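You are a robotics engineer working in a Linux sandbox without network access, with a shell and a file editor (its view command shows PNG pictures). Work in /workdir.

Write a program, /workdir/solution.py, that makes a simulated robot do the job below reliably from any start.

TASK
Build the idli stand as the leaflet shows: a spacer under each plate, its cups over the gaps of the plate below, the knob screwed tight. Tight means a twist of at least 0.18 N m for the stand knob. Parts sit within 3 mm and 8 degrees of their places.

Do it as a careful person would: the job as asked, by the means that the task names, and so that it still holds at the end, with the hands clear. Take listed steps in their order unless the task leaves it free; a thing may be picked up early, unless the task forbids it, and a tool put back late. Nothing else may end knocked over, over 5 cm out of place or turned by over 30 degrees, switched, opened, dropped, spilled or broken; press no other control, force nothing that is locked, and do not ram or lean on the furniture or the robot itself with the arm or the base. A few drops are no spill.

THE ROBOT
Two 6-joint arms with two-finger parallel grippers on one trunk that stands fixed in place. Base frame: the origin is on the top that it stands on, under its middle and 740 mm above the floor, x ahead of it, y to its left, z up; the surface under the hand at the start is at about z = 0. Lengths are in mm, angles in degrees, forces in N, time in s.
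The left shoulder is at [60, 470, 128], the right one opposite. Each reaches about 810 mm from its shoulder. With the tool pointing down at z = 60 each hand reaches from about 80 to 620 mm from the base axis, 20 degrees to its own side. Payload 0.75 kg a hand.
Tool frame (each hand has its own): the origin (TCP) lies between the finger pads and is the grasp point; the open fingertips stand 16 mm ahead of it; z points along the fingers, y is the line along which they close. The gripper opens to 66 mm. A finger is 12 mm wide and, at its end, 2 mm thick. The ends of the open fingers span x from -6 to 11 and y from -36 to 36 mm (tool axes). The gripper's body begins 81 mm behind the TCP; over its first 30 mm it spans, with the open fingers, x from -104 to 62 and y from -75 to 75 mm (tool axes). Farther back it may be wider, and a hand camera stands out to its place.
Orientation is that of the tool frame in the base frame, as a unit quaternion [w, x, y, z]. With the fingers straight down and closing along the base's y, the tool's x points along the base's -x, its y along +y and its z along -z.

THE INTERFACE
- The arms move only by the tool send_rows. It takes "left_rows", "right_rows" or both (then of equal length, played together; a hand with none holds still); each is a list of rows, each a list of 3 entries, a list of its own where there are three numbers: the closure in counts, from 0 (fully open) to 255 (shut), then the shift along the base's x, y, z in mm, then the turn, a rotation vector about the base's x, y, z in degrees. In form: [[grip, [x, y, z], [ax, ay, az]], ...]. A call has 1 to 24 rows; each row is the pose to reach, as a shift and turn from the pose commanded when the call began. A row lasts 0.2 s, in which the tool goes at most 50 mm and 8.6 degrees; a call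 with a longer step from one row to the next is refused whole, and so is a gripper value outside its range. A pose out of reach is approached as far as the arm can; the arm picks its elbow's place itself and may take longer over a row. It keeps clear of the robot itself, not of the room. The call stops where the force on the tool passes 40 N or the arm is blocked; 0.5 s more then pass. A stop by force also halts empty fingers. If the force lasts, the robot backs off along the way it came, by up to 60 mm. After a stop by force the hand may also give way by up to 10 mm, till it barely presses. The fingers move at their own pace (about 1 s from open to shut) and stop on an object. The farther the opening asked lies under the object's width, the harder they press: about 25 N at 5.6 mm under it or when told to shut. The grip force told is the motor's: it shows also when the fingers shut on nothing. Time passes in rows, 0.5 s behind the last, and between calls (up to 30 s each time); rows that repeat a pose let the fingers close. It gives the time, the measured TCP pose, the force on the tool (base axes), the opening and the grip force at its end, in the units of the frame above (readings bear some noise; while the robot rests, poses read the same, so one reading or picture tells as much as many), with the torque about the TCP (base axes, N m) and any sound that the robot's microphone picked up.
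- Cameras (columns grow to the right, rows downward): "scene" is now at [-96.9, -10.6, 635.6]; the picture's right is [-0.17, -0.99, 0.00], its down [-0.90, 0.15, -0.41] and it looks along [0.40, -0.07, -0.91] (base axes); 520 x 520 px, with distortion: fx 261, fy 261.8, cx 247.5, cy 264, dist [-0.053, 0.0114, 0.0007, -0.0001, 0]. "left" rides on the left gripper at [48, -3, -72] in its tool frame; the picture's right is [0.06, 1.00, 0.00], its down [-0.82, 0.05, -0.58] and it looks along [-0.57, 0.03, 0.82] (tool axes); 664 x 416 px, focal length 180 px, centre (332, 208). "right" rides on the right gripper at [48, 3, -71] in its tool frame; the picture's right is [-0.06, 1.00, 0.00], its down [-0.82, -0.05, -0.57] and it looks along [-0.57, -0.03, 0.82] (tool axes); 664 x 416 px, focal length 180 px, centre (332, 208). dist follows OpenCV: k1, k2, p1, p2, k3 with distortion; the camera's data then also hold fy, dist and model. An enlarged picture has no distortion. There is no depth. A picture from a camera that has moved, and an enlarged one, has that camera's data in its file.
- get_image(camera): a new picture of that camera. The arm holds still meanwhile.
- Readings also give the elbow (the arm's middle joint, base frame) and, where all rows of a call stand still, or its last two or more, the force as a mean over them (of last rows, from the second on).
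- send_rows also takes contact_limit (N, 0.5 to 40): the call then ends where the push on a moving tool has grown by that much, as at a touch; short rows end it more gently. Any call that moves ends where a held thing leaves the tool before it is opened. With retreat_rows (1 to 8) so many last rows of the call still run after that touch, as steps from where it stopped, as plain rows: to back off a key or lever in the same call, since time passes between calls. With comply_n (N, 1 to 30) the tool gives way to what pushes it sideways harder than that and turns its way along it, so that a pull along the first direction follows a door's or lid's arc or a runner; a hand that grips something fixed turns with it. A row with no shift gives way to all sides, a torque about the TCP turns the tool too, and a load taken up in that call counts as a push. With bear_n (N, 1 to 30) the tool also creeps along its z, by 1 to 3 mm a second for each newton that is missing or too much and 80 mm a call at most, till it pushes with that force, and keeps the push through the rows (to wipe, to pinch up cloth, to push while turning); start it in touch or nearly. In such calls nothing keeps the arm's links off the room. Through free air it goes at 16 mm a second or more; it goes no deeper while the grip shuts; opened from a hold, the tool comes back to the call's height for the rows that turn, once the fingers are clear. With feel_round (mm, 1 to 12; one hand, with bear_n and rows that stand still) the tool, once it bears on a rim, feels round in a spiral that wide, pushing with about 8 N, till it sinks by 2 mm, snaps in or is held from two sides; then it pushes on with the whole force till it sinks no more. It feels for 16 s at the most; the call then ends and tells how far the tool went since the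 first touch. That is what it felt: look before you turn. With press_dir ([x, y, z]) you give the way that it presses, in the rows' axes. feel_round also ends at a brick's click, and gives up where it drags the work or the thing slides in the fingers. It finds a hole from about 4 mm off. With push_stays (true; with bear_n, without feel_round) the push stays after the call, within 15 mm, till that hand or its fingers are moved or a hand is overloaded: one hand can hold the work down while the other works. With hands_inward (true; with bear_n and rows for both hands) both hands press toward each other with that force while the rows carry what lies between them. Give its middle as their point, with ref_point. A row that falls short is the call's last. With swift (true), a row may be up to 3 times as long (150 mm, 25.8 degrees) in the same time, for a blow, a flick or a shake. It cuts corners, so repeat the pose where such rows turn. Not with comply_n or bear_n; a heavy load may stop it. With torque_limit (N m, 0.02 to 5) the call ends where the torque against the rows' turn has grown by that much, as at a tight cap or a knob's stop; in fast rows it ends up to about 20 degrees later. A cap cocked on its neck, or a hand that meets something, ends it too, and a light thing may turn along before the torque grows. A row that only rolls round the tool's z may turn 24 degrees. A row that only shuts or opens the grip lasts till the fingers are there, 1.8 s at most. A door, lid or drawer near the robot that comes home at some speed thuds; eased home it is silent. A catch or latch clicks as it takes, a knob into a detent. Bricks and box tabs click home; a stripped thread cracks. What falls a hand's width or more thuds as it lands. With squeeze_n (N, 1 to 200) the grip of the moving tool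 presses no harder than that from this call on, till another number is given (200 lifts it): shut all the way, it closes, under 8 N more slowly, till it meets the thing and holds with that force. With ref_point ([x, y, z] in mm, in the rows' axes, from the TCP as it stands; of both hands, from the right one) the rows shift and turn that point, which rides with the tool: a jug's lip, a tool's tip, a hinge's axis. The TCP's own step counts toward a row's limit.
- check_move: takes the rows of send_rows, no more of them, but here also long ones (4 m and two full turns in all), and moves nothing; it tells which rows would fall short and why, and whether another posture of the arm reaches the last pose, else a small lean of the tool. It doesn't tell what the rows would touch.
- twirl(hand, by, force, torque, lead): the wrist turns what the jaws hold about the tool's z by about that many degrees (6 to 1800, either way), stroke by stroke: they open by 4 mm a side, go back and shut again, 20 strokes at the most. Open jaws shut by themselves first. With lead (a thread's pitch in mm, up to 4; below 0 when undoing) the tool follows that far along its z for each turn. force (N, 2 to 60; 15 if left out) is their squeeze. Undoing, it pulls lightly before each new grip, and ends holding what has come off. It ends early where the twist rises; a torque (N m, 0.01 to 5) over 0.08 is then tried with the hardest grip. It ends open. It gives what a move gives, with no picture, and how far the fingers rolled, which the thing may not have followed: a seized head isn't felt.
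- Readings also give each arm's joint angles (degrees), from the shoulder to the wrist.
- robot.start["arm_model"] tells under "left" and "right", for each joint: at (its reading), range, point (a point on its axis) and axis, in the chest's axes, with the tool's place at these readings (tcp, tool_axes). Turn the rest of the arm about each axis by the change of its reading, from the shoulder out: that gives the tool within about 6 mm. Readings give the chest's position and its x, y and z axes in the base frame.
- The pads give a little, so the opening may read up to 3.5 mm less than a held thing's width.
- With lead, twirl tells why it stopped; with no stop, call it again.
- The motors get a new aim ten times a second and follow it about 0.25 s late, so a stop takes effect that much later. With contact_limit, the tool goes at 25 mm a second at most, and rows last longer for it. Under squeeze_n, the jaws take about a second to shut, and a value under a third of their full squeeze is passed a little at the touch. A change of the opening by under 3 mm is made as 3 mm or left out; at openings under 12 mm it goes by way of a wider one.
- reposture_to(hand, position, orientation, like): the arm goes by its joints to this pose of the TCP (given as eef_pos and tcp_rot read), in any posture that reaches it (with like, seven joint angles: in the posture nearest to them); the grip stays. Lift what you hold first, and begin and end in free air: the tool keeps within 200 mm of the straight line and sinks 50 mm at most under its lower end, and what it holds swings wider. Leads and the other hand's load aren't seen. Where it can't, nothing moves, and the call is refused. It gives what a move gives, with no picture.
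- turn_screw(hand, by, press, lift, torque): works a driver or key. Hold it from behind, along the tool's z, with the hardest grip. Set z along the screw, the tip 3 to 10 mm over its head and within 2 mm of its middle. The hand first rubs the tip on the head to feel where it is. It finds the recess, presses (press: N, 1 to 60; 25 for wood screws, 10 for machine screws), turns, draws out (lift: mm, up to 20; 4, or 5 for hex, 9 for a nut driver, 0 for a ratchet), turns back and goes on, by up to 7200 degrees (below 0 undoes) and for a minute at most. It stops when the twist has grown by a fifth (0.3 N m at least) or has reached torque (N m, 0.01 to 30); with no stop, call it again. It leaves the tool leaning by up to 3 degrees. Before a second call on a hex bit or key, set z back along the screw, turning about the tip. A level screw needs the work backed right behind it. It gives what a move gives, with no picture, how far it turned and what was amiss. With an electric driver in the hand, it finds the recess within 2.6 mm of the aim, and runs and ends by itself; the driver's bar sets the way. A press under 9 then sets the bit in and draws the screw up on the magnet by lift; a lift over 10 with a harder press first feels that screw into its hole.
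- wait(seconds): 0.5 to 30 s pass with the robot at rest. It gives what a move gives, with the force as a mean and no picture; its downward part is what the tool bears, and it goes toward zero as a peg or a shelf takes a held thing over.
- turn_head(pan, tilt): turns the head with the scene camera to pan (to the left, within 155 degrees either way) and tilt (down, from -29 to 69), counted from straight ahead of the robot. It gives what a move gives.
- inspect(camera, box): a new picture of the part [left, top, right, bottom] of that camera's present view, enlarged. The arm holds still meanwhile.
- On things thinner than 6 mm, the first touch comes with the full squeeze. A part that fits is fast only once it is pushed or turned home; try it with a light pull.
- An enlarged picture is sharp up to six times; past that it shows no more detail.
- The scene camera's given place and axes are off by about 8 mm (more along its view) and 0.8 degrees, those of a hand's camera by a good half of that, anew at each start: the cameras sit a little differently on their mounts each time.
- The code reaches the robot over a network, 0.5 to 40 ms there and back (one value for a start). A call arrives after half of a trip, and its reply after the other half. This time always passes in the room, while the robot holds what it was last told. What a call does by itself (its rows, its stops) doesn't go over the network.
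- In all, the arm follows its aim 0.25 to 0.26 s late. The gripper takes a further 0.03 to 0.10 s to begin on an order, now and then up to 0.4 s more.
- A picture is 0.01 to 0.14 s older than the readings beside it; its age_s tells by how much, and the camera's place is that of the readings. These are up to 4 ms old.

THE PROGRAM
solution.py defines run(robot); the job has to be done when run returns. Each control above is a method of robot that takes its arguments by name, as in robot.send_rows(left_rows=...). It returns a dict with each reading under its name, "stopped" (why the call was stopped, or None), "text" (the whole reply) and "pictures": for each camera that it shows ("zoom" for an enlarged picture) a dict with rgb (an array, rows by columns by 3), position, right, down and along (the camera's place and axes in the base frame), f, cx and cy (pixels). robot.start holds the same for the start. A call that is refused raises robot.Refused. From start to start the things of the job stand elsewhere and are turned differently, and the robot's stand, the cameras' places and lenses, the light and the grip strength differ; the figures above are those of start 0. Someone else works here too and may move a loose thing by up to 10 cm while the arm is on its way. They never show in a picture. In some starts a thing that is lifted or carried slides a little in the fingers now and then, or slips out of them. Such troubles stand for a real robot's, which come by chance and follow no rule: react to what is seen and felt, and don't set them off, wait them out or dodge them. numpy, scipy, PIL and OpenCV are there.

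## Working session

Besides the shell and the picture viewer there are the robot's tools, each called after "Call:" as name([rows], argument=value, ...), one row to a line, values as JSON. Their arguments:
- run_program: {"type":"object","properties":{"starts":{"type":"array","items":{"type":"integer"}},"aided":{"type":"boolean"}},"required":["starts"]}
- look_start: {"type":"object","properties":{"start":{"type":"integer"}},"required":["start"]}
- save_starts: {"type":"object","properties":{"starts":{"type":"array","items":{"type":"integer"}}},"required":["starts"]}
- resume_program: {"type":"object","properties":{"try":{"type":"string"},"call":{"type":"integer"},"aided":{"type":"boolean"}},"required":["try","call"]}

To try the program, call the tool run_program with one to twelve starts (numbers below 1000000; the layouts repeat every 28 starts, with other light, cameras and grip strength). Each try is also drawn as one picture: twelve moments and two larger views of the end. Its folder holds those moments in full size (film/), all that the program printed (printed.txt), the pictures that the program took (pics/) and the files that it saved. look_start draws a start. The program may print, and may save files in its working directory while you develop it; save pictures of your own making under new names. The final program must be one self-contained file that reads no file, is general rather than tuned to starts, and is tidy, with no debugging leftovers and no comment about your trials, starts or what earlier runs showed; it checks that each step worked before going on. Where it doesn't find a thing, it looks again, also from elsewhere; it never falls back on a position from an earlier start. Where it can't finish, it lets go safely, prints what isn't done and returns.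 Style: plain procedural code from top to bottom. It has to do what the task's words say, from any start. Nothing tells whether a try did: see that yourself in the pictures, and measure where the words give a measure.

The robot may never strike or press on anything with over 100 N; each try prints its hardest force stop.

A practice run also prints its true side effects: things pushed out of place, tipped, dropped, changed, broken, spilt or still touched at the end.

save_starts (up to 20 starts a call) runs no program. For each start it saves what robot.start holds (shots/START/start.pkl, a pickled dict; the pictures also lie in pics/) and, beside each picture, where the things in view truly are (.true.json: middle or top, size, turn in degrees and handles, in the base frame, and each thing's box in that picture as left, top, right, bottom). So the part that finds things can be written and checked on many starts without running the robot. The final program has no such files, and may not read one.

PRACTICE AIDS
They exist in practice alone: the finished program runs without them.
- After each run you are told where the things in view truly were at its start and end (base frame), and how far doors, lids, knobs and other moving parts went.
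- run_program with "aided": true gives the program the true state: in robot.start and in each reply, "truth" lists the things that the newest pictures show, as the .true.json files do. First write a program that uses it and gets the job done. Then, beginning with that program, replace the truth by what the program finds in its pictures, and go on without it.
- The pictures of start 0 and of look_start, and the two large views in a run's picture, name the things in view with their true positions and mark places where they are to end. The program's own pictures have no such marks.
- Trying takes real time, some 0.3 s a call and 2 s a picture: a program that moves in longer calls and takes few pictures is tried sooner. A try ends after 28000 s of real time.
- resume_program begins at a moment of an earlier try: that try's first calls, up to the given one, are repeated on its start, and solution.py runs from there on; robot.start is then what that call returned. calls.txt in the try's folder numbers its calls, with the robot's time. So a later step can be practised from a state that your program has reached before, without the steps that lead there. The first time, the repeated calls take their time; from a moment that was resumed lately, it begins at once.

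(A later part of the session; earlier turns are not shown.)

```bash
cd /workdir && cat dev/p0_head.py dev/p1_geometry.py dev/p2_edges.py dev/p3_things.py
```

```text
"""Build the idli stand: spacer and plate three times over, then the knob, screwed tight.

Lengths are in mm, angles in degrees, poses are 4 x 4 matrices.
"""

import cv2
import numpy as np
from scipy.optimize import least_squares
from scipy.spatial.transform import Rotation


# The parts. A plate's origin is the middle of its flat upper face.
PLATE_RADIUS = 86.0
PLATE_REST = 12.0           # upper face of a plate that lies on the table
BASE_REST = 30.0            # upper face of the base's own plate
HUB_RADIUS, HUB_TOP, HUB_BOTTOM = 11.0, 14.0, -4.0
ROD_TOP = 129.0             # over the base's plate
STOREY = 34.0               # from one plate of the stand to the next
SPACER_RADIUS, SPACER_HEIGHT = 9.0, 16.0
KNOB_RADIUS, KNOB_HEIGHT, KNOB_NECK_RADIUS, KNOB_NECK = 15.6, 33.0, 10.0, 19.0
KNOB_SEAT = 3 * STOREY + HUB_TOP            # over the base's plate
ROD_RADIUS = 4.0

LEAFLET_HEIGHT, LEAFLET_LEAN = 265.0, 24.0
CARRY_HEIGHT = 185.0        # of a carried part's origin, clear of the rod

# The corners of a fingertip in the tool frame.
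TIP_NEAR, TIP_FAR, TIP_AHEAD = 8.6, -1.7, 16.0


# ---------------------------------------------------------------- geometry

UP = np.array([0.0, 0.0, 1.0])


def turn(vector):
    """Rotation matrix of a rotation vector in degrees."""
    return cv2.Rodrigues(np.radians(np.asarray(vector, float)))[0]


def turn_vector(matrix):
    return Rotation.from_matrix(matrix).as_rotvec(degrees=True)


def frame(rotation=None, position=(0, 0, 0)):
    pose = np.eye(4)
    if rotation is not None:
        pose[:3, :3] = rotation
    pose[:3, 3] = position
    return pose


def inverse(pose):
    return frame(pose[:3, :3].T, -pose[:3, :3].T @ pose[:3, 3])


def apply(pose, points):
    return np.asarray(points, float) @ pose[:3, :3].T + pose[:3, 3]


def shifted(pose, shift):
    return frame(pose[:3, :3], pose[:3, 3] + shift)


def nudged(pose, step):
    """The pose shifted by step[:3] and turned about its own origin by step[3:]."""
    return frame(turn(step[3:]) @ pose[:3, :3], pose[:3, 3] + step[:3])


def difference(pose, start):
    """The step that nudges start into pose."""
    return np.r_[pose[:3, 3] - start[:3, 3], turn_vector(pose[:3, :3] @ start[:3, :3].T)]


def upright(position, yaw=0.0):
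    return frame(turn([0, 0, yaw]), position)


def yaw_of(pose):
    return np.degrees(np.arctan2(pose[1, 0] - pose[0, 1], pose[0, 0] + pose[1, 1]))


def wrap(angle, period=360.0):
    return (angle + period / 2) % period - period / 2


def unit(vector):
    return vector / np.linalg.norm(vector, axis=-1, keepdims=True)


def heading(angle):
    return np.array([np.cos(np.radians(angle)), np.sin(np.radians(angle)), 0.0])


def align(a, b):
    """The smallest rotation that takes direction a to direction b."""
    axis = np.cross(a, b)
    size = np.linalg.norm(axis)
    return turn(axis / max(size, 1e-12) * np.degrees(np.arctan2(size, np.dot(a, b))))


def angle_between(a, b):
    return np.degrees(np.arctan2(np.linalg.norm(np.cross(a, b)), np.dot(a, b)))


def distance(a, b):
    """Distance of two points as seen from above."""
    return float(np.hypot(a[0] - b[0], a[1] - b[1]))


# ---------------------------------------------------------------- pictures and edge models

def make_view(picture):
    """A picture with its lens and with the camera's pose as the robot tells it."""
    axes = np.array([picture["right"], picture["down"], picture["along"]], float).T
    u, _, vt = np.linalg.svd(axes)
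    rgb = np.asarray(picture["rgb"], np.float32)
    return {"rgb": rgb, "f": float(picture["f"]),
            "centre": np.array([picture["cx"], picture["cy"]]) - 0.5,
            "told": frame(u @ vt, picture["position"])}


def project(view, points):
    """Pixels of points that are given in the camera's frame."""
    points = np.asarray(points, float)
    return view["centre"] + view["f"] * points[..., :2] / np.maximum(points[..., 2:], 1e-3)


def ray(view, pixels):
    flat = (np.asarray(pixels, float) - view["centre"]) / view["f"]
    return np.concatenate([flat, np.ones_like(flat[..., :1])], -1)


def inside(view, pixels, margin=2):
    height, width = view["rgb"].shape[:2]
    return np.all((pixels >= margin) & (pixels <= np.array([width, height]) - 1 - margin), -1)


def sample(image, pixels):
    pixels = np.asarray(pixels, np.float32)
    return cv2.remap(image, pixels[..., 0], pixels[..., 1], cv2.INTER_LINEAR,
                     borderMode=cv2.BORDER_REPLICATE)


def slopes(view, blur):
    """Colour gradients of the picture along its columns and rows."""
    key = ("slopes", round(blur, 1))
    if key not in view:
        soft = cv2.GaussianBlur(view["rgb"], (0, 0), key[1])
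        view[key] = [cv2.Scharr(soft, cv2.CV_32F, *axis) / 100 for axis in ((1, 0), (0, 1))]
    return view[key]


def circle(centre, radius, count, weight=1.0, hole=0):
    """Edge points of a level circle: rows of place, tangent, weight and hole number.

    A hole is dark inside, and as glare changes its apparent size only its middle counts.
    The number -1 marks the outline of something dark.
    """
    angles = (np.arange(count) + 0.5) * 2 * np.pi / count
    out = np.stack([np.cos(angles), np.sin(angles), 0 * angles], 1)
    return np.c_[centre + radius * out, np.cross(UP, out),
                 np.full(count, weight), np.full(count, hole)]


def edge_normals(view, pose, edges):
    points = apply(pose, edges[:, :3])
    pixels = project(view, points)
    along = unit(project(view, points + 0.01 * edges[:, 3:6] @ pose[:3, :3].T) - pixels + 1e-12)
    return pixels, np.stack([-along[:, 1], along[:, 0]], 1), points[:, 2] > 5


def find_edges(view, pose, edges, reach):
    """For each model point the picture's edge within reach (pixels) along its normal."""
    pixels, normals, ahead = edge_normals(view, pose, edges)
    steps = np.linspace(-reach, reach, 25)
    spots = pixels[:, None] + steps[None, :, None] * normals[:, None]
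    gx, gy = (sample(image, spots) for image in slopes(view, float(np.clip(reach / 5, 0.6, 2.5))))
    across = gx * normals[:, None, :1] + gy * normals[:, None, 1:]
    aside = gy * normals[:, None, :1] - gx * normals[:, None, 1:]
    strength = np.linalg.norm(across, axis=2)
    good = (strength > 1.5 * np.linalg.norm(aside, axis=2)) & (strength > 0.35)
    good &= (edges[:, 7:8] == 0) | (across.sum(2) > 0)
    good[:, 1:-1] &= (strength[:, 1:-1] >= strength[:, :-2]) & (strength[:, 1:-1] > strength[:, 2:])
    good[:, [0, -1]] = False
    merit = good * np.sqrt(strength) * (1 - 0.7 * (steps / reach) ** 2)
    best = np.clip(merit.argmax(1), 1, len(steps) - 2)
    rows = np.arange(len(best))
    low, mid, high = (strength[rows, best + k] for k in (-1, 0, 1))
    offset = steps[best] + (steps[1] - steps[0]) * (high - low) / (2 * (2 * mid - low - high) + 1e-9)
    seen = ahead & inside(view, pixels)
    found = seen & (merit.max(1) > 0)
    hole = np.maximum(edges[:, 7], 0).astype(int)
    count = np.bincount(hole, found)
    offset -= (hole > 0) * (np.bincount(hole, offset * found) / np.maximum(count, 1))[hole]
    found &= (hole == 0) | (count >= 0.8 * np.bincount(hole))[hole]
    return pixels + (offset * found)[:, None] * normals, normals, found, np.minimum(mid / 2, 1), seen


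def fit_edges(view, pose, model, reaches, slack):
    """Refine an object's pose in the camera's frame so that its edges meet the picture's.

    model is an array of edge points or a function of the pose that gives one, reaches are
    the search widths in mm, slack is how far (mm, degrees) the pose may stray from the guess.
    """
    guess = pose
    prior = 1 / np.repeat(np.asarray(slack, float), 3)
    for reach in reaches:
        edges = model(pose) if callable(model) else model
        scale = view["f"] / max(pose[2, 3], 30)
        reach = max(reach * scale, 1.3)
        targets, normals, found, clear, seen = find_edges(view, pose, edges, reach)
        width = max(reach / 4, 0.3)
        for _ in range(4):
            points = apply(pose, edges[:, :3])
            miss = ((targets - project(view, points)) * normals).sum(1)
            depth = np.maximum(points[:, 2:], 5)
            pull = np.c_[normals, -(normals * points[:, :2]).sum(1) / depth[:, 0]] * view["f"] / depth
            jacobian = np.c_[pull, np.radians(np.cross(points - pose[:3, 3], pull))]
            weight = found * clear * edges[:, 6] / (1 + (miss / width) ** 2) ** 2 / (2 * width) ** 2
            information = jacobian.T @ (jacobian * weight[:, None]) + np.diag(prior ** 2)
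            pose = nudged(pose, np.linalg.solve(
                information, jacobian.T @ (weight * miss) - prior ** 2 * difference(pose, guess)))
    hit = found * np.exp(-(miss / (1.5 * width)) ** 2)
    return {"pose": pose, "covariance": np.linalg.inv(information), "hit": hit, "seen": seen,
            "score": float((hit * edges[:, 6]).sum() / edges[:, 6].sum())}


def rectify(view, pose, half, step):
    """The picture as it lies on the plane z = 0 of pose, half mm to each side."""
    axis = np.arange(-round(half / step), round(half / step) + 1) * step
    x, y = np.meshgrid(axis, axis)
    points = apply(pose, np.stack([x, y, 0 * x], -1))
    pixels = project(view, points)
    blur = max(0.4 * step * view["f"] / max(pose[2, 3], 30), 0.3)
    image = sample(cv2.GaussianBlur(view["rgb"], (0, 0), blur), pixels)
    return image, inside(view, pixels, 1) & (points[..., 2] > 5)


def edge_field(image, valid, blur):
    """Edge directions (as doubled angles) with their strength levelled out."""
    tone = 40 * np.log(image + 25)
    gx, gy = (cv2.Scharr(tone, cv2.CV_32F, *axis) / 32 for axis in ((1, 0), (0, 1)))
    xx, yy, xy = (gx * gx).sum(2), (gy * gy).sum(2), (gx * gy).sum(2)
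    gain = valid / (cv2.GaussianBlur(xx + yy, (0, 0), 1.2) + 3)
    field = np.stack([(xx - yy) * gain, 2 * xy * gain], -1).astype(np.float32)
    return cv2.GaussianBlur(field, (0, 0), blur)


def search_edges(view, poses, edges, spread, step, yaws, sizes):
    """Coarse search round each of the poses; gives the best places, the best first."""
    radius = int(np.ceil(np.hypot(edges[:, 0], edges[:, 1]).max() * max(sizes) / step)) + 1
    stencils = []
    for yaw in yaws:
        points, along = (edges[:, k:k + 3] @ turn([0, 0, yaw]).T for k in (0, 3))
        marks = np.stack([along[:, 1] ** 2 - along[:, 0] ** 2, -2 * along[:, 0] * along[:, 1]], 1)
        for size in sizes:
            stencil = np.zeros((2 * radius + 1, 2 * radius + 1, 2), np.float32)
            cells = np.round(points[:, :2] * size / step).astype(int) + radius
            np.add.at(stencil, (cells[:, 1], cells[:, 0]), marks * edges[:, 6:7] / edges[:, 6].sum())
            stencils.append((yaw, size, stencil))
    places = []
    for pose in poses:
        field = edge_field(*rectify(view, pose, radius * step + spread, step), 0.9)
        for yaw, size, stencil in stencils:
            scores = cv2.matchTemplate(field, stencil, cv2.TM_CCORR)
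            _, score, _, cell = cv2.minMaxLoc(scores)
            offset = (np.array(cell) - (len(scores) - 1) / 2) * step
            place = pose @ upright([*offset, 0], yaw)
            place[:3, 3] /= size
            places.append((score, place))
    return [place for _, place in sorted(places, key=lambda item: -item[0])]


# ---------------------------------------------------------------- plates

HOLES = [radius * heading(45 + 90 * k + side)
         for k in range(4) for radius, side in ((61, 0), (72, -6), (72, 6))]
HOLE_EDGES = np.vstack([circle(place, 1.8, 10, 1.5, k + 1) for k, place in enumerate(HOLES)])
CUP_EDGES = np.vstack([circle(51.03 * heading(90 * k), 29.3, 60, 0.6) for k in range(4)])
RIM_EDGES = circle(1.6 * UP, 86.1, 150, 0.4)
OUTLINE_EDGES = np.vstack([CUP_EDGES, RIM_EDGES])
PLATE_EDGES = np.vstack([HOLE_EDGES, OUTLINE_EDGES])


def refine_plate(view, pose):
    pose = fit_edges(view, pose, OUTLINE_EDGES, (4, 3, 2), (30, 8))["pose"]
    fit = fit_edges(view, pose, PLATE_EDGES, (2, 1.5, 1, 0.8, 0.8), (30, 8))
    greys = sample(view["rgb"], project(view, apply(fit["pose"], PLATE_EDGES[:, :3]))[None])[0].mean(1)
    in_sight = fit["seen"] & (greys > 0.42 * np.median(greys))
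    holes, cups, _ = np.split(np.c_[fit["hit"], in_sight], np.cumsum([len(HOLE_EDGES), len(CUP_EDGES)]))
    fit["holes"] = int((holes[:, 0].reshape(12, -1).mean(1) > 0.45).sum())
    fit["cups"] = cups.prod(1).sum() / max(cups[:, 1].sum(), 0.55 * len(cups))
    return fit


def find_plate(view, guess, spread=12, yaw_spread=12, lean=0, depth=0.06):
    """A plate's pose in the camera's frame near guess, or None where none shows."""
    leans = [(0, 0)] + [lean * heading(angle)[:2] for angle in range(0, 360, 60) if lean]
    poses = [guess @ frame(turn([x, y, 0])) for x, y in leans]
    yaws = np.arange(-round(yaw_spread / 4), round(yaw_spread / 4) + 1) * 4
    sizes = 1.03 ** np.arange(-round(depth / 0.03), round(depth / 0.03) + 1)
    best = None
    for place in search_edges(view, poses, PLATE_EDGES, spread, 2.0, yaws, sizes)[:6]:
        fit = refine_plate(view, place)
        if best is None or fit["score"] > best["score"]:
            best = fit
        if best["holes"] >= 8 and best["score"] > 0.45:
            break
    best = max(best, refine_plate(view, best["pose"]), key=lambda fit: fit["score"])
    return best if best["cups"] + 0.02 * best["holes"] > 0.49 else None


# ---------------------------------------------------------------- fingers, spacers and the knob

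def line(start, end, count, weight=1.0):
    """Edge points of a straight line; the thing lies to its left in the picture."""
    start, end = np.asarray(start, float), np.asarray(end, float)
    points = start + np.linspace(0.1, 0.9, count)[:, None] * (end - start)
    return np.c_[points, np.tile(unit(end - start), (count, 1)), np.full(count, weight), np.zeros(count)]


def finger_edges():
    """Outline of the open fingertips in the tool frame."""
    near, far = np.array([TIP_NEAR, 33, TIP_AHEAD]), np.array([TIP_FAR, 33, TIP_AHEAD])
    strokes = [(near + [3.1, 3.66, -12], near + [0, 0.73, 0], 16), (near, far, 12),
               (far, far + [-4.07, 0, -24], 20)]
    mirror = np.array([1, -1, 1])
    return np.vstack([line(a, b, n) for a, b, n in strokes]
                     + [line(b * mirror, a * mirror, n) for a, b, n in strokes])


def cylinder_outline(pose, radius, low, high, weight=1.0, ends=(True, True)):
    """Outline of a cylinder along z, as the camera sees it."""
    eye = inverse(pose)[:3, 3]
    parts = []
    for height, outward, wanted in ((low, -1, ends[0]), (high, 1, ends[1])):
        ring = circle(height * UP, radius, 48, weight)
        side_shows = ring[:, :2] @ eye[:2] > radius ** 2
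        face_shows = (eye[2] - height) * outward > 0
        ring[:, 3:6] *= 1 if eye[2] > height else -1
        parts.append(ring[wanted & (side_shows != face_shows)])
    if np.hypot(*eye[:2]) > radius:
        toward = np.degrees(np.arctan2(eye[1], eye[0]))
        half = np.degrees(np.arccos(radius / np.hypot(*eye[:2])))
        right, left = radius * heading(toward + half), radius * heading(toward - half)
        parts += [line(right + low * UP, right + high * UP, 14, weight),
                  line(left + high * UP, left + low * UP, 14, weight)]
    return np.vstack(parts)


def knob_edges(pose):
    """Outline of the knob; its origin is the middle of the neck's end."""
    eye = inverse(pose)[:3, 3]
    neck = cylinder_outline(pose, KNOB_NECK_RADIUS, 0, KNOB_NECK, 1.0, (True, False))
    head = cylinder_outline(pose, KNOB_RADIUS, KNOB_NECK, KNOB_HEIGHT - 0.4, 0.5)
    head[abs(head[:, 5]) > 0.5, 6] = 0.05
    if eye[2] > KNOB_NECK:
        share = (KNOB_NECK - neck[:, 2:3]) / (eye[2] - neck[:, 2:3])
        crossing = neck[:, :2] + share * (eye[:2] - neck[:, :2])
        neck = neck[np.linalg.norm(crossing, axis=1) > KNOB_RADIUS + 0.5]
    edges = np.vstack([neck, head])
    edges[:, 7] = -1
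    return edges


def outline_contrast(view, pose, edges, shifts):
    """For each shift of the pose, how much darker the picture is inside the outline than outside."""
    _, normals, _ = edge_normals(view, pose, edges)
    points = apply(pose, edges[:, :3])
    scale = view["f"] / points[:, 2].mean()
    tone = np.log(cv2.GaussianBlur(view["rgb"].mean(2), (0, 0), max(0.4 * scale, 0.5)) + 15)
    pixels = project(view, points + shifts[:, None])
    inner, outer = (sample(tone, pixels + side * scale * normals) for side in (-1, 1))
    return (np.clip(outer - inner, -0.6, 0.6) * inside(view, pixels)) @ edges[:, 6] / edges[:, 6].sum()


def search_dark(view, pose, edges, across, along):
    """Shift pose, across and along the sight, till the outline best encloses something black."""
    axes = align(UP, unit(apply(pose, edges[:, :3]).mean(0)))
    shifts = np.mgrid[-across:across + 1, -across:across + 1, -along:along + 1:2].reshape(3, -1).T @ axes.T
    return shifted(pose, shifts[outline_contrast(view, pose, edges, shifts).argmax()])


def find_fingers(view, guess):
    """The tool's pose in the frame of its camera, from the open fingertips."""
    edges = finger_edges()
    pose = search_dark(view, guess, edges, 12, 20)
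    fit = fit_edges(view, pose, edges, (2, 1.5, 1, 0.6, 0.4), (20, 0.3))
    return fit if fit["score"] > 0.5 else None


def find_knob(view, guess, spread=15, lean=2.0):
    """The knob's pose in the camera's frame near guess, or None."""
    pose = search_dark(view, guess, knob_edges(guess), spread, max(spread - 5, 0))
    fit = fit_edges(view, pose, knob_edges, (3, 2, 1.5, 1, 1, 0.8), (spread / 5, lean))
    fit["score"] = outline_contrast(view, fit["pose"], knob_edges(fit["pose"]), np.zeros((1, 3)))[0]
    return fit if fit["score"] > 0.25 else None


FACE_EDGES = np.vstack([circle(SPACER_HEIGHT * UP, 8.55, 60), circle(SPACER_HEIGHT * UP, 5.65, 40)])


def spacer_edges(pose):
    """Top face, bore and outline of a spacer; its origin is the middle of its underside."""
    eye = inverse(pose)[:3, 3]
    bore = circle((SPACER_HEIGHT - 1.15) * UP, 4.5, 32, 0.7)
    rise = eye - bore[:, :3]
    clear = np.linalg.norm(bore[:, :2] + rise[:, :2] * 1.15 / rise[:, 2:], axis=1) < 5.4
    shoulder = circle((SPACER_HEIGHT - 0.45) * UP, 9.0, 60, 0.5)
    near = shoulder[:, :2] @ unit(eye[:2]) > -2
    return np.vstack([FACE_EDGES, bore[clear], shoulder[near],
                      cylinder_outline(pose, 9.0, 0.45, SPACER_HEIGHT - 0.45, 0.5, (True, False))])


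def find_spacer(view, guess, spread=12, depth=0.12, lean=2.0):
    """A spacer's pose in the camera's frame near guess, or None."""
    top = frame(position=SPACER_HEIGHT * UP)
    tilts = [(0, 0)] + [1.5 * lean * heading(angle)[:2] for angle in range(0, 360, 60) if lean > 3]
    poses = [guess @ top @ frame(turn([x, y, 0])) for x, y in tilts]
    sizes = 1.025 ** np.arange(-round(depth / 0.025), round(depth / 0.025) + 1)
    places = search_edges(view, poses, FACE_EDGES, spread, 0.35, [0], sizes)
    fits = [fit_edges(view, place @ inverse(top), spacer_edges, (0.6, 0.4, 0.3, 0.2, 0.2), (10, lean))
            for place in places[:7]]
    fit = max(fits, key=lambda each: each["score"])
    return fit if fit["score"] > 0.4 else None


def bore_contrast(view, pose):
    """How clearly the dark gap between the rod and a bore shows at a pose in the camera's frame."""
    tone = np.log(view["rgb"].mean(2) + 10)
    x, y, _ = inverse(pose)[:3, 3]
    outward = np.array([heading(np.degrees(np.arctan2(y, x)) + angle) for angle in range(-120, 121, 10)])
    shifts = np.mgrid[-1.5:2:0.5, -1.5:2:0.5, 0:1].reshape(3, -1, 1).transpose(1, 2, 0)
    face, gap = (np.min([sample(tone, project(view, apply(pose, radius * outward + shifts))) for radius in radii], 0)
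                 for radii in ((6.8, 7.6), (3.8, 4.4, 5.0)))
    return np.clip(face - gap, -0.3, 0.6).mean(1).max()
```

```bash
cd /workdir && cat dev/p4_map.py dev/p5_arm.py
```

```text
# ---------------------------------------------------------------- a map of the table

MAP_CORNER, MAP_SIZE, MAP_STEP = np.array([-110.0, -600.0]), (435, 600), 2.0


def map_place(cell):
    """The point of the map's plane at a cell (row, column)."""
    flat = MAP_CORNER + MAP_STEP * np.asarray(cell, float)
    return np.concatenate([flat, np.full_like(flat[..., :1], PLATE_REST)], -1)


MAP_POINTS = map_place(np.stack(np.meshgrid(*map(np.arange, MAP_SIZE), indexing="ij"), -1))


def on_map(mask, place, margin=20):
    """Whether a mask of the map's cells covers a place, or something near it."""
    return mask[np.linalg.norm(MAP_POINTS[..., :2] - place[:2], axis=-1) < margin].any()


def table_map(views, height=PLATE_REST):
    """The level plane at this height as from above, which cells were seen, and which aren't bare."""
    image, finest = np.zeros((*MAP_SIZE, 3), np.float32), np.zeros(MAP_SIZE)
    for view in views:
        local = apply(inverse(view["pose"]), MAP_POINTS + (height - PLATE_REST) * UP)
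        pixels = project(view, local)
        fineness = view["f"] / np.linalg.norm(local, axis=-1) * inside(view, pixels)
        better = fineness > finest
        image[better] = sample(cv2.GaussianBlur(view["rgb"], (0, 0), 0.8), pixels)[better]
        finest[better] = fineness[better]
    seen = finest > 0
    tone = np.log(image + 8)
    light = tone.mean(2)
    hue = tone - light[..., None]
    middle = seen & (abs(MAP_POINTS[..., 0] - 300) < 280) & (abs(MAP_POINTS[..., 1]) < 400)
    hues = hue[middle if middle.any() else seen]
    colourful = np.linalg.norm(hues, axis=1)
    table_hue = np.median(hues[colourful >= np.percentile(colourful, 35)], 0)
    likeness = hue @ table_hue / (table_hue @ table_hue)
    bare = (seen & (likeness > 0.7)).astype(np.float32)
    around = ((cv2.blur(light * bare, (41, 41)) + 0.01 * np.median(light[bare > 0]))
              / (cv2.blur(bare, (41, 41)) + 0.01))
    brightness = np.exp(light - around)
    return {"image": image, "seen": seen, "brightness": brightness,
            "taken": seen & ((likeness < 0.6) | (brightness < 0.55))}


def rims_on_map(chart):
    """Places where the map shows a round rim of a plate's size, the clearest first."""
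    field = edge_field(chart["image"], cv2.erode(chart["seen"].astype(np.uint8), np.ones((5, 5))), 1.3)
    half = 48
    row, column = np.mgrid[-half:half + 1, -half:half + 1]
    ring = abs(np.hypot(row, column) * MAP_STEP - PLATE_RADIUS - 1) < 2
    angle = 2 * np.arctan2(row, column)
    stencil = np.stack([np.cos(angle) * ring, np.sin(angle) * ring], -1) / ring.sum()
    padded = np.pad(field, ((half, half), (half, half), (0, 0)))
    scores = cv2.matchTemplate(padded, stencil.astype(np.float32), cv2.TM_CCORR)
    places = []
    while scores.max() > 0.15 and len(places) < 7:
        place = map_place(np.unravel_index(scores.argmax(), MAP_SIZE))
        print("rim", place.round(), round(float(scores.max()), 2))  #dbg2
        scores[np.linalg.norm(MAP_POINTS - place, axis=-1) < 60] = 0
        places.append(place)
    return places


def leaflet_on_map(chart):
    """The ends of the leaflet's front foot (left, right), or None."""
    white = (chart["taken"] & (chart["brightness"] > 1.25)).astype(np.uint8)
    white = cv2.morphologyEx(white, cv2.MORPH_CLOSE, np.ones((5, 5)))
    outlines = cv2.findContours(cv2.morphologyEx(white, cv2.MORPH_OPEN, np.ones((7, 7))),
                                cv2.RETR_EXTERNAL, cv2.CHAIN_APPROX_NONE)[0]
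    feet = []
    for outline in outlines:
        corners = map_place(cv2.approxPolyDP(outline, 4, True)[:, 0, ::-1])
        for a, b in zip(corners, np.roll(corners, -1, 0)):
            if 250 < distance(a, b) < 480 and abs(a[1] - b[1]) > 2 * abs(a[0] - b[0]):
                feet.append(np.array([a, b] if a[1] > b[1] else [b, a]))
    return min(feet, key=lambda foot: foot[:, 0].sum(), default=None)


def specks_on_map(chart, covered):
    """Small things on the map as (kind, place), the likeliest first."""
    taken = cv2.morphologyEx((chart["taken"] & ~covered).astype(np.uint8), cv2.MORPH_CLOSE, np.ones((3, 3)))
    count, labels, stats, centres = cv2.connectedComponentsWithStats(taken)
    specks = []
    for label in range(1, count):
        area, length = stats[label, 4] * MAP_STEP ** 2, stats[label, 2:4].max() * MAP_STEP
        if not (80 < area < 2600 and 10 < length < 85):
            continue
        cells = (labels == label).astype(np.uint8)
        halo = cv2.dilate(cells, np.ones((11, 11))) > cv2.dilate(cells, np.ones((3, 3)))
        alone = 1 - (chart["taken"] | ~chart["seen"])[halo].mean()
        black = np.median(chart["brightness"][cells > 0]) < 0.65 and area > 600
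        misfit = abs(np.log(area / (1200 if black else 280)))
        print("speck", map_place(centres[label, ::-1]).round(), area, length, round(alone, 2), np.median(chart["brightness"][cells > 0]).round(2))  #dbg2
        if alone > 0.5 and misfit < 1.1:
            specks.append((misfit - 3 * alone, "knob" if black else "spacer", map_place(centres[label, ::-1])))
    return [speck[1:] for speck in sorted(specks, key=lambda speck: speck[0])]


# ---------------------------------------------------------------- the arms

UPPER_ARM, FOREARM, HAND = 305.9, 300.0, 200.0
WAIST_LIMIT = 75.0          # toward the robot's middle
FRICTION = np.array([0.28, 0.62, 0.48, 0.13, 0.12, 0.3])    # how far each joint trails its command
SLACK = np.array([0.09, 0.12, 0.1, 0.1, 0.05, 0.3])        # errors not worth setting a joint going for
STIFFNESS = 3500.0          # of shoulder and elbow, N mm for each degree
OPEN, SHUT = 0, 255


class Trouble(Exception):
    """A step that didn't work."""


def about_z(angle):
    return turn([0, 0, angle])


def about_y(angle):
    return turn([0, angle, 0])


def forward(arm, joints):
    """The tool's pose at these angles of waist, shoulder, elbow, forearm, wrist and hand."""
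    upper = about_z(joints[0]) @ about_y(joints[1])
    lower = upper @ about_y(joints[2])
    tool = lower @ about_z(joints[3]) @ about_y(joints[4]) @ about_z(joints[5])
    return frame(tool, arm["shoulder"] + UPPER_ARM * upper[:, 2] + FOREARM * lower[:, 2] + HAND * tool[:, 2])


def backward(arm, pose):
    """The joint angles that give a pose; out of reach, the arm is stretched toward it."""
    wrist = pose[:3, 3] - HAND * pose[:3, 2] - arm["shoulder"]
    bend = np.arccos(np.clip((wrist @ wrist - UPPER_ARM ** 2 - FOREARM ** 2) / (2 * UPPER_ARM * FOREARM), -1, 1))
    waist, shoulder, elbow = np.degrees([
        np.arctan2(wrist[1], wrist[0]),
        np.arctan2(np.hypot(*wrist[:2]), wrist[2])
        - np.arctan2(FOREARM * np.sin(bend), UPPER_ARM + FOREARM * np.cos(bend)), bend])
    rest = (about_z(waist) @ about_y(shoulder + elbow)).T @ pose[:3, :3]
    return np.r_[waist, shoulder, elbow, np.degrees([
        np.arctan2(rest[1, 2], rest[0, 2]), np.arccos(np.clip(rest[2, 2], -1, 1)),
        np.arctan2(rest[2, 1], -rest[2, 0])])]


def pose_at(arm, joints):
    """Where the tool truly is when the joints read so."""
    return shifted(forward(arm, joints + arm["offsets"]), arm["shift"])


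def joints_for(arm, pose):
    return backward(arm, shifted(pose, -arm["shift"])) - arm["offsets"]


def tool_pose(arm):
    return pose_at(arm, arm["joints"])


def read_pose(reply, hand):
    w, x, y, z = reply[hand + "_tcp_rot"]
    return frame(Rotation.from_quat([x, y, z, w]).as_matrix(), reply[hand + "_eef_pos"])


def take_readings(arm, reply):
    arm["joints"] = backward(arm, read_pose(reply, arm["hand"]))
    arm["time"] = reply["time"]  #dbg
    arm["width"] = reply[arm["hand"] + "_gripper_width"]
    arm["push"], arm["twist"] = reply[arm["hand"] + "_force"][2], reply[arm["hand"] + "_moment"][2]
    if reply["stopped"]:
        arm["command"] = read_pose(reply, arm["hand"])


def make_arm(robot, hand):
    start = robot.start
    shoulder = np.add(start["arm_model"][hand]["point"][1], start["chest position"])
    pose = read_pose(start, hand)
    arm = {"robot": robot, "hand": hand, "side": np.sign(shoulder[1]), "shoulder": shoulder,
           "command": pose, "grip": OPEN, "load": None, "sag": np.zeros(6), "offsets": np.zeros(6),
           "shift": np.zeros(3), "sightings": [], "lens": start["pictures"][hand],
           "mount": inverse(pose) @ make_view(start["pictures"][hand])["told"]}
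    take_readings(arm, robot.reposture_to(hand=hand, position=start[hand + "_eef_pos"],
                                          orientation=start[hand + "_tcp_rot"], like=start[hand + "_joint angles"]))
    return arm


def send(arm, commands, **options):
    """Play a list of commanded poses; gives why the robot stopped, or None."""
    for first in range(0, len(commands), 24):
        steps = [difference(pose, arm["command"]) for pose in commands[first:first + 24]]
        rows = [[arm["grip"], step[:3].tolist(), step[3:].tolist()] for step in steps]
        reply = arm["robot"].send_rows(**{arm["hand"] + "_rows": rows}, **options)
        arm["command"] = nudged(arm["command"], steps[-1])
        take_readings(arm, reply)
        if "out of reach" in reply["text"]: print("OUT OF REACH", reply["text"][:300])  #dbg
        if reply["stopped"]:
            print("STOPPED", reply["stopped"][:70], tool_pose(arm)[:3, 3].round(), arm["load"] and arm["load"]["kind"])  #dbg
            return reply["stopped"]
    return None


def way(arm, start, end, shares):
    """Poses between two, with the wrist swinging round the shoulder."""
    places, rotations = [], []
    for pose in (start, end):
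        x, y, z = pose[:3, 3] - HAND * pose[:3, 2] - arm["shoulder"]
        places.append(np.array([np.degrees(np.arctan2(y, x)), np.hypot(x, y), z]))
        rotations.append(about_z(-places[-1][0]) @ pose[:3, :3])
    swing = turn_vector(rotations[1] @ rotations[0].T)
    poses = []
    for share in shares:
        angle, radius, height = places[0] + share * (places[1] - places[0])
        rotation = about_z(angle) @ turn(share * swing) @ rotations[0]
        poses.append(frame(rotation, arm["shoulder"] + radius * heading(angle) + height * UP + HAND * rotation[:, 2]))
    return poses


def move(arm, *targets, speed=170.0, touching=False):
    """Take the tool through the targets, each joint commanded ahead by what its friction takes."""
    path = []
    start = tool_pose(arm)
    for target in targets:
        marks = way(arm, start, target, np.linspace(0, 1, 5))
        steps = np.array([difference(b, a) for a, b in zip(marks, marks[1:])])
        seconds = 4 * max(np.linalg.norm(steps[:, :3], axis=1).max() / speed,
                          np.linalg.norm(steps[:, 3:], axis=1).max() / 32)
        count = int(np.ceil(seconds / 0.2))
        paces = np.r_[0.5, np.ones(count - 1), 0.5] if count > 2 else np.ones(max(count, 1))
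        path += way(arm, start, target, np.cumsum(paces) / paces.sum())
        start = target
    before = arm["joints"]
    aim, sense, commands = before.copy(), np.zeros(6), [arm["command"]]
    for pose in path:
        joints = joints_for(arm, pose)
        moves = abs(joints - aim) > SLACK
        sense[moves] = np.sign(joints - aim)[moves]
        aim = np.where(moves | (sense * (joints - aim) > 0), joints, aim)
        command = forward(arm, aim + arm["sag"] + sense * FRICTION)
        step = difference(command, commands[-1])
        if np.linalg.norm(step[:3]) > 49 or np.linalg.norm(step[3:]) > 8.4:
            commands.append(nudged(commands[-1], step / 2))
        commands.append(command)
    stopped = send(arm, commands[1:] + commands[-1:])
    LOG.append(dict(hand=arm["hand"], before=before, after=arm["joints"], aim=aim, sense=sense, sag=arm["sag"], cmd=[backward(arm, c) for c in commands], touching=touching))  #dbg
    if touching:
        return
    if stopped:
        raise Trouble(f"the {arm['hand']} arm was stopped: {stopped}")
    trust = 0.8 if abs(aim - before).max() > 15 else 0.4
    arm["sag"] = arm["sag"] + trust * (aim - arm["joints"])


def miss(arm, target):
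    return difference(target, tool_pose(arm))


def settle(arm, target, across, upward):
    """Move to the target, and again while the readings show the tool beside it."""
    for _ in range(4):
        move(arm, target, speed=50)
        off = miss(arm, target)
        print("   settle", off.round(2), arm["sag"].round(2))  #dbg2
        if np.hypot(*off[:2]) < across and abs(off[2]) < upward and np.linalg.norm(off[3:]) < 0.8:
            break


def set_grip(arm, grip):
    arm["grip"] = int(grip)
    send(arm, [arm["command"]] * 2)


def press(arm, newtons):
    """Bear straight down with about this force."""
    reach = distance(tool_pose(arm)[:3, 3], arm["shoulder"])
    levers = np.array([0, reach, reach - UPPER_ARM * np.sin(np.radians(arm["joints"][1])), 0, 0, 0])
    for _ in range(2):
        command = forward(arm, arm["joints"] + arm["sag"] + newtons * levers / STIFFNESS)
        send(arm, [nudged(arm["command"], share * difference(command, arm["command"])) for share in (0.5, 1, 1)])
        if abs(newtons - arm["push"]) < 2.5:
            break
        arm["sag"] = arm["sag"] + np.clip(newtons - arm["push"], -5, 5) * levers / STIFFNESS


def roll(arm, angle, pace, **options):
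    """Turn the hand's last joint alone, by pace degrees a row; gives why the robot stopped, or None."""
    count = max(int(np.ceil(abs(angle) / pace)), 1)
    rows = [[arm["grip"], [0, 0, 0], (arm["command"][:3, 2] * angle * min(row / count, 1)).tolist()]
            for row in range(1, count + 2)]
    reply = arm["robot"].send_rows(**{arm["hand"] + "_rows": rows}, **options)
    arm["command"] = arm["command"] @ frame(about_z(angle))
    take_readings(arm, reply)
    return reply["stopped"]


def grip_for(width):
    return np.clip(SHUT * (1 - width / 66), OPEN, SHUT)


def tool_at(position, course, lean=0.0):
    """The tool pointing down and leaning along its course, with its camera behind."""
    return frame(about_z(course) @ about_y(180 - lean), position)


def bearing(arm, place):
    return np.degrees(np.arctan2(place[1] - arm["shoulder"][1], place[0] - arm["shoulder"][0]))


def at_height(pose, height):
    return shifted(pose, (height - pose[2, 3]) * UP)


def travel(arm, target, height=205.0):
    """Up to where nothing stands in the way, across, and down to the target."""
    start = tool_pose(arm)
    if distance(start[:3, 3], target[:3, 3]) < 12 and np.linalg.norm(miss(arm, target)[3:]) < 8:
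        return move(arm, target)
    stops = [at_height(pose, height) for pose in (start, target) if pose[2, 3] < height - 8]
    move(arm, *stops, target)


def park(arm):
    place = arm["shoulder"] + [260, -20 * arm["side"], 160]
    target = tool_at(place, bearing(arm, place))
    if np.linalg.norm(miss(arm, target)[:3]) > 50:
        travel(arm, target)
```

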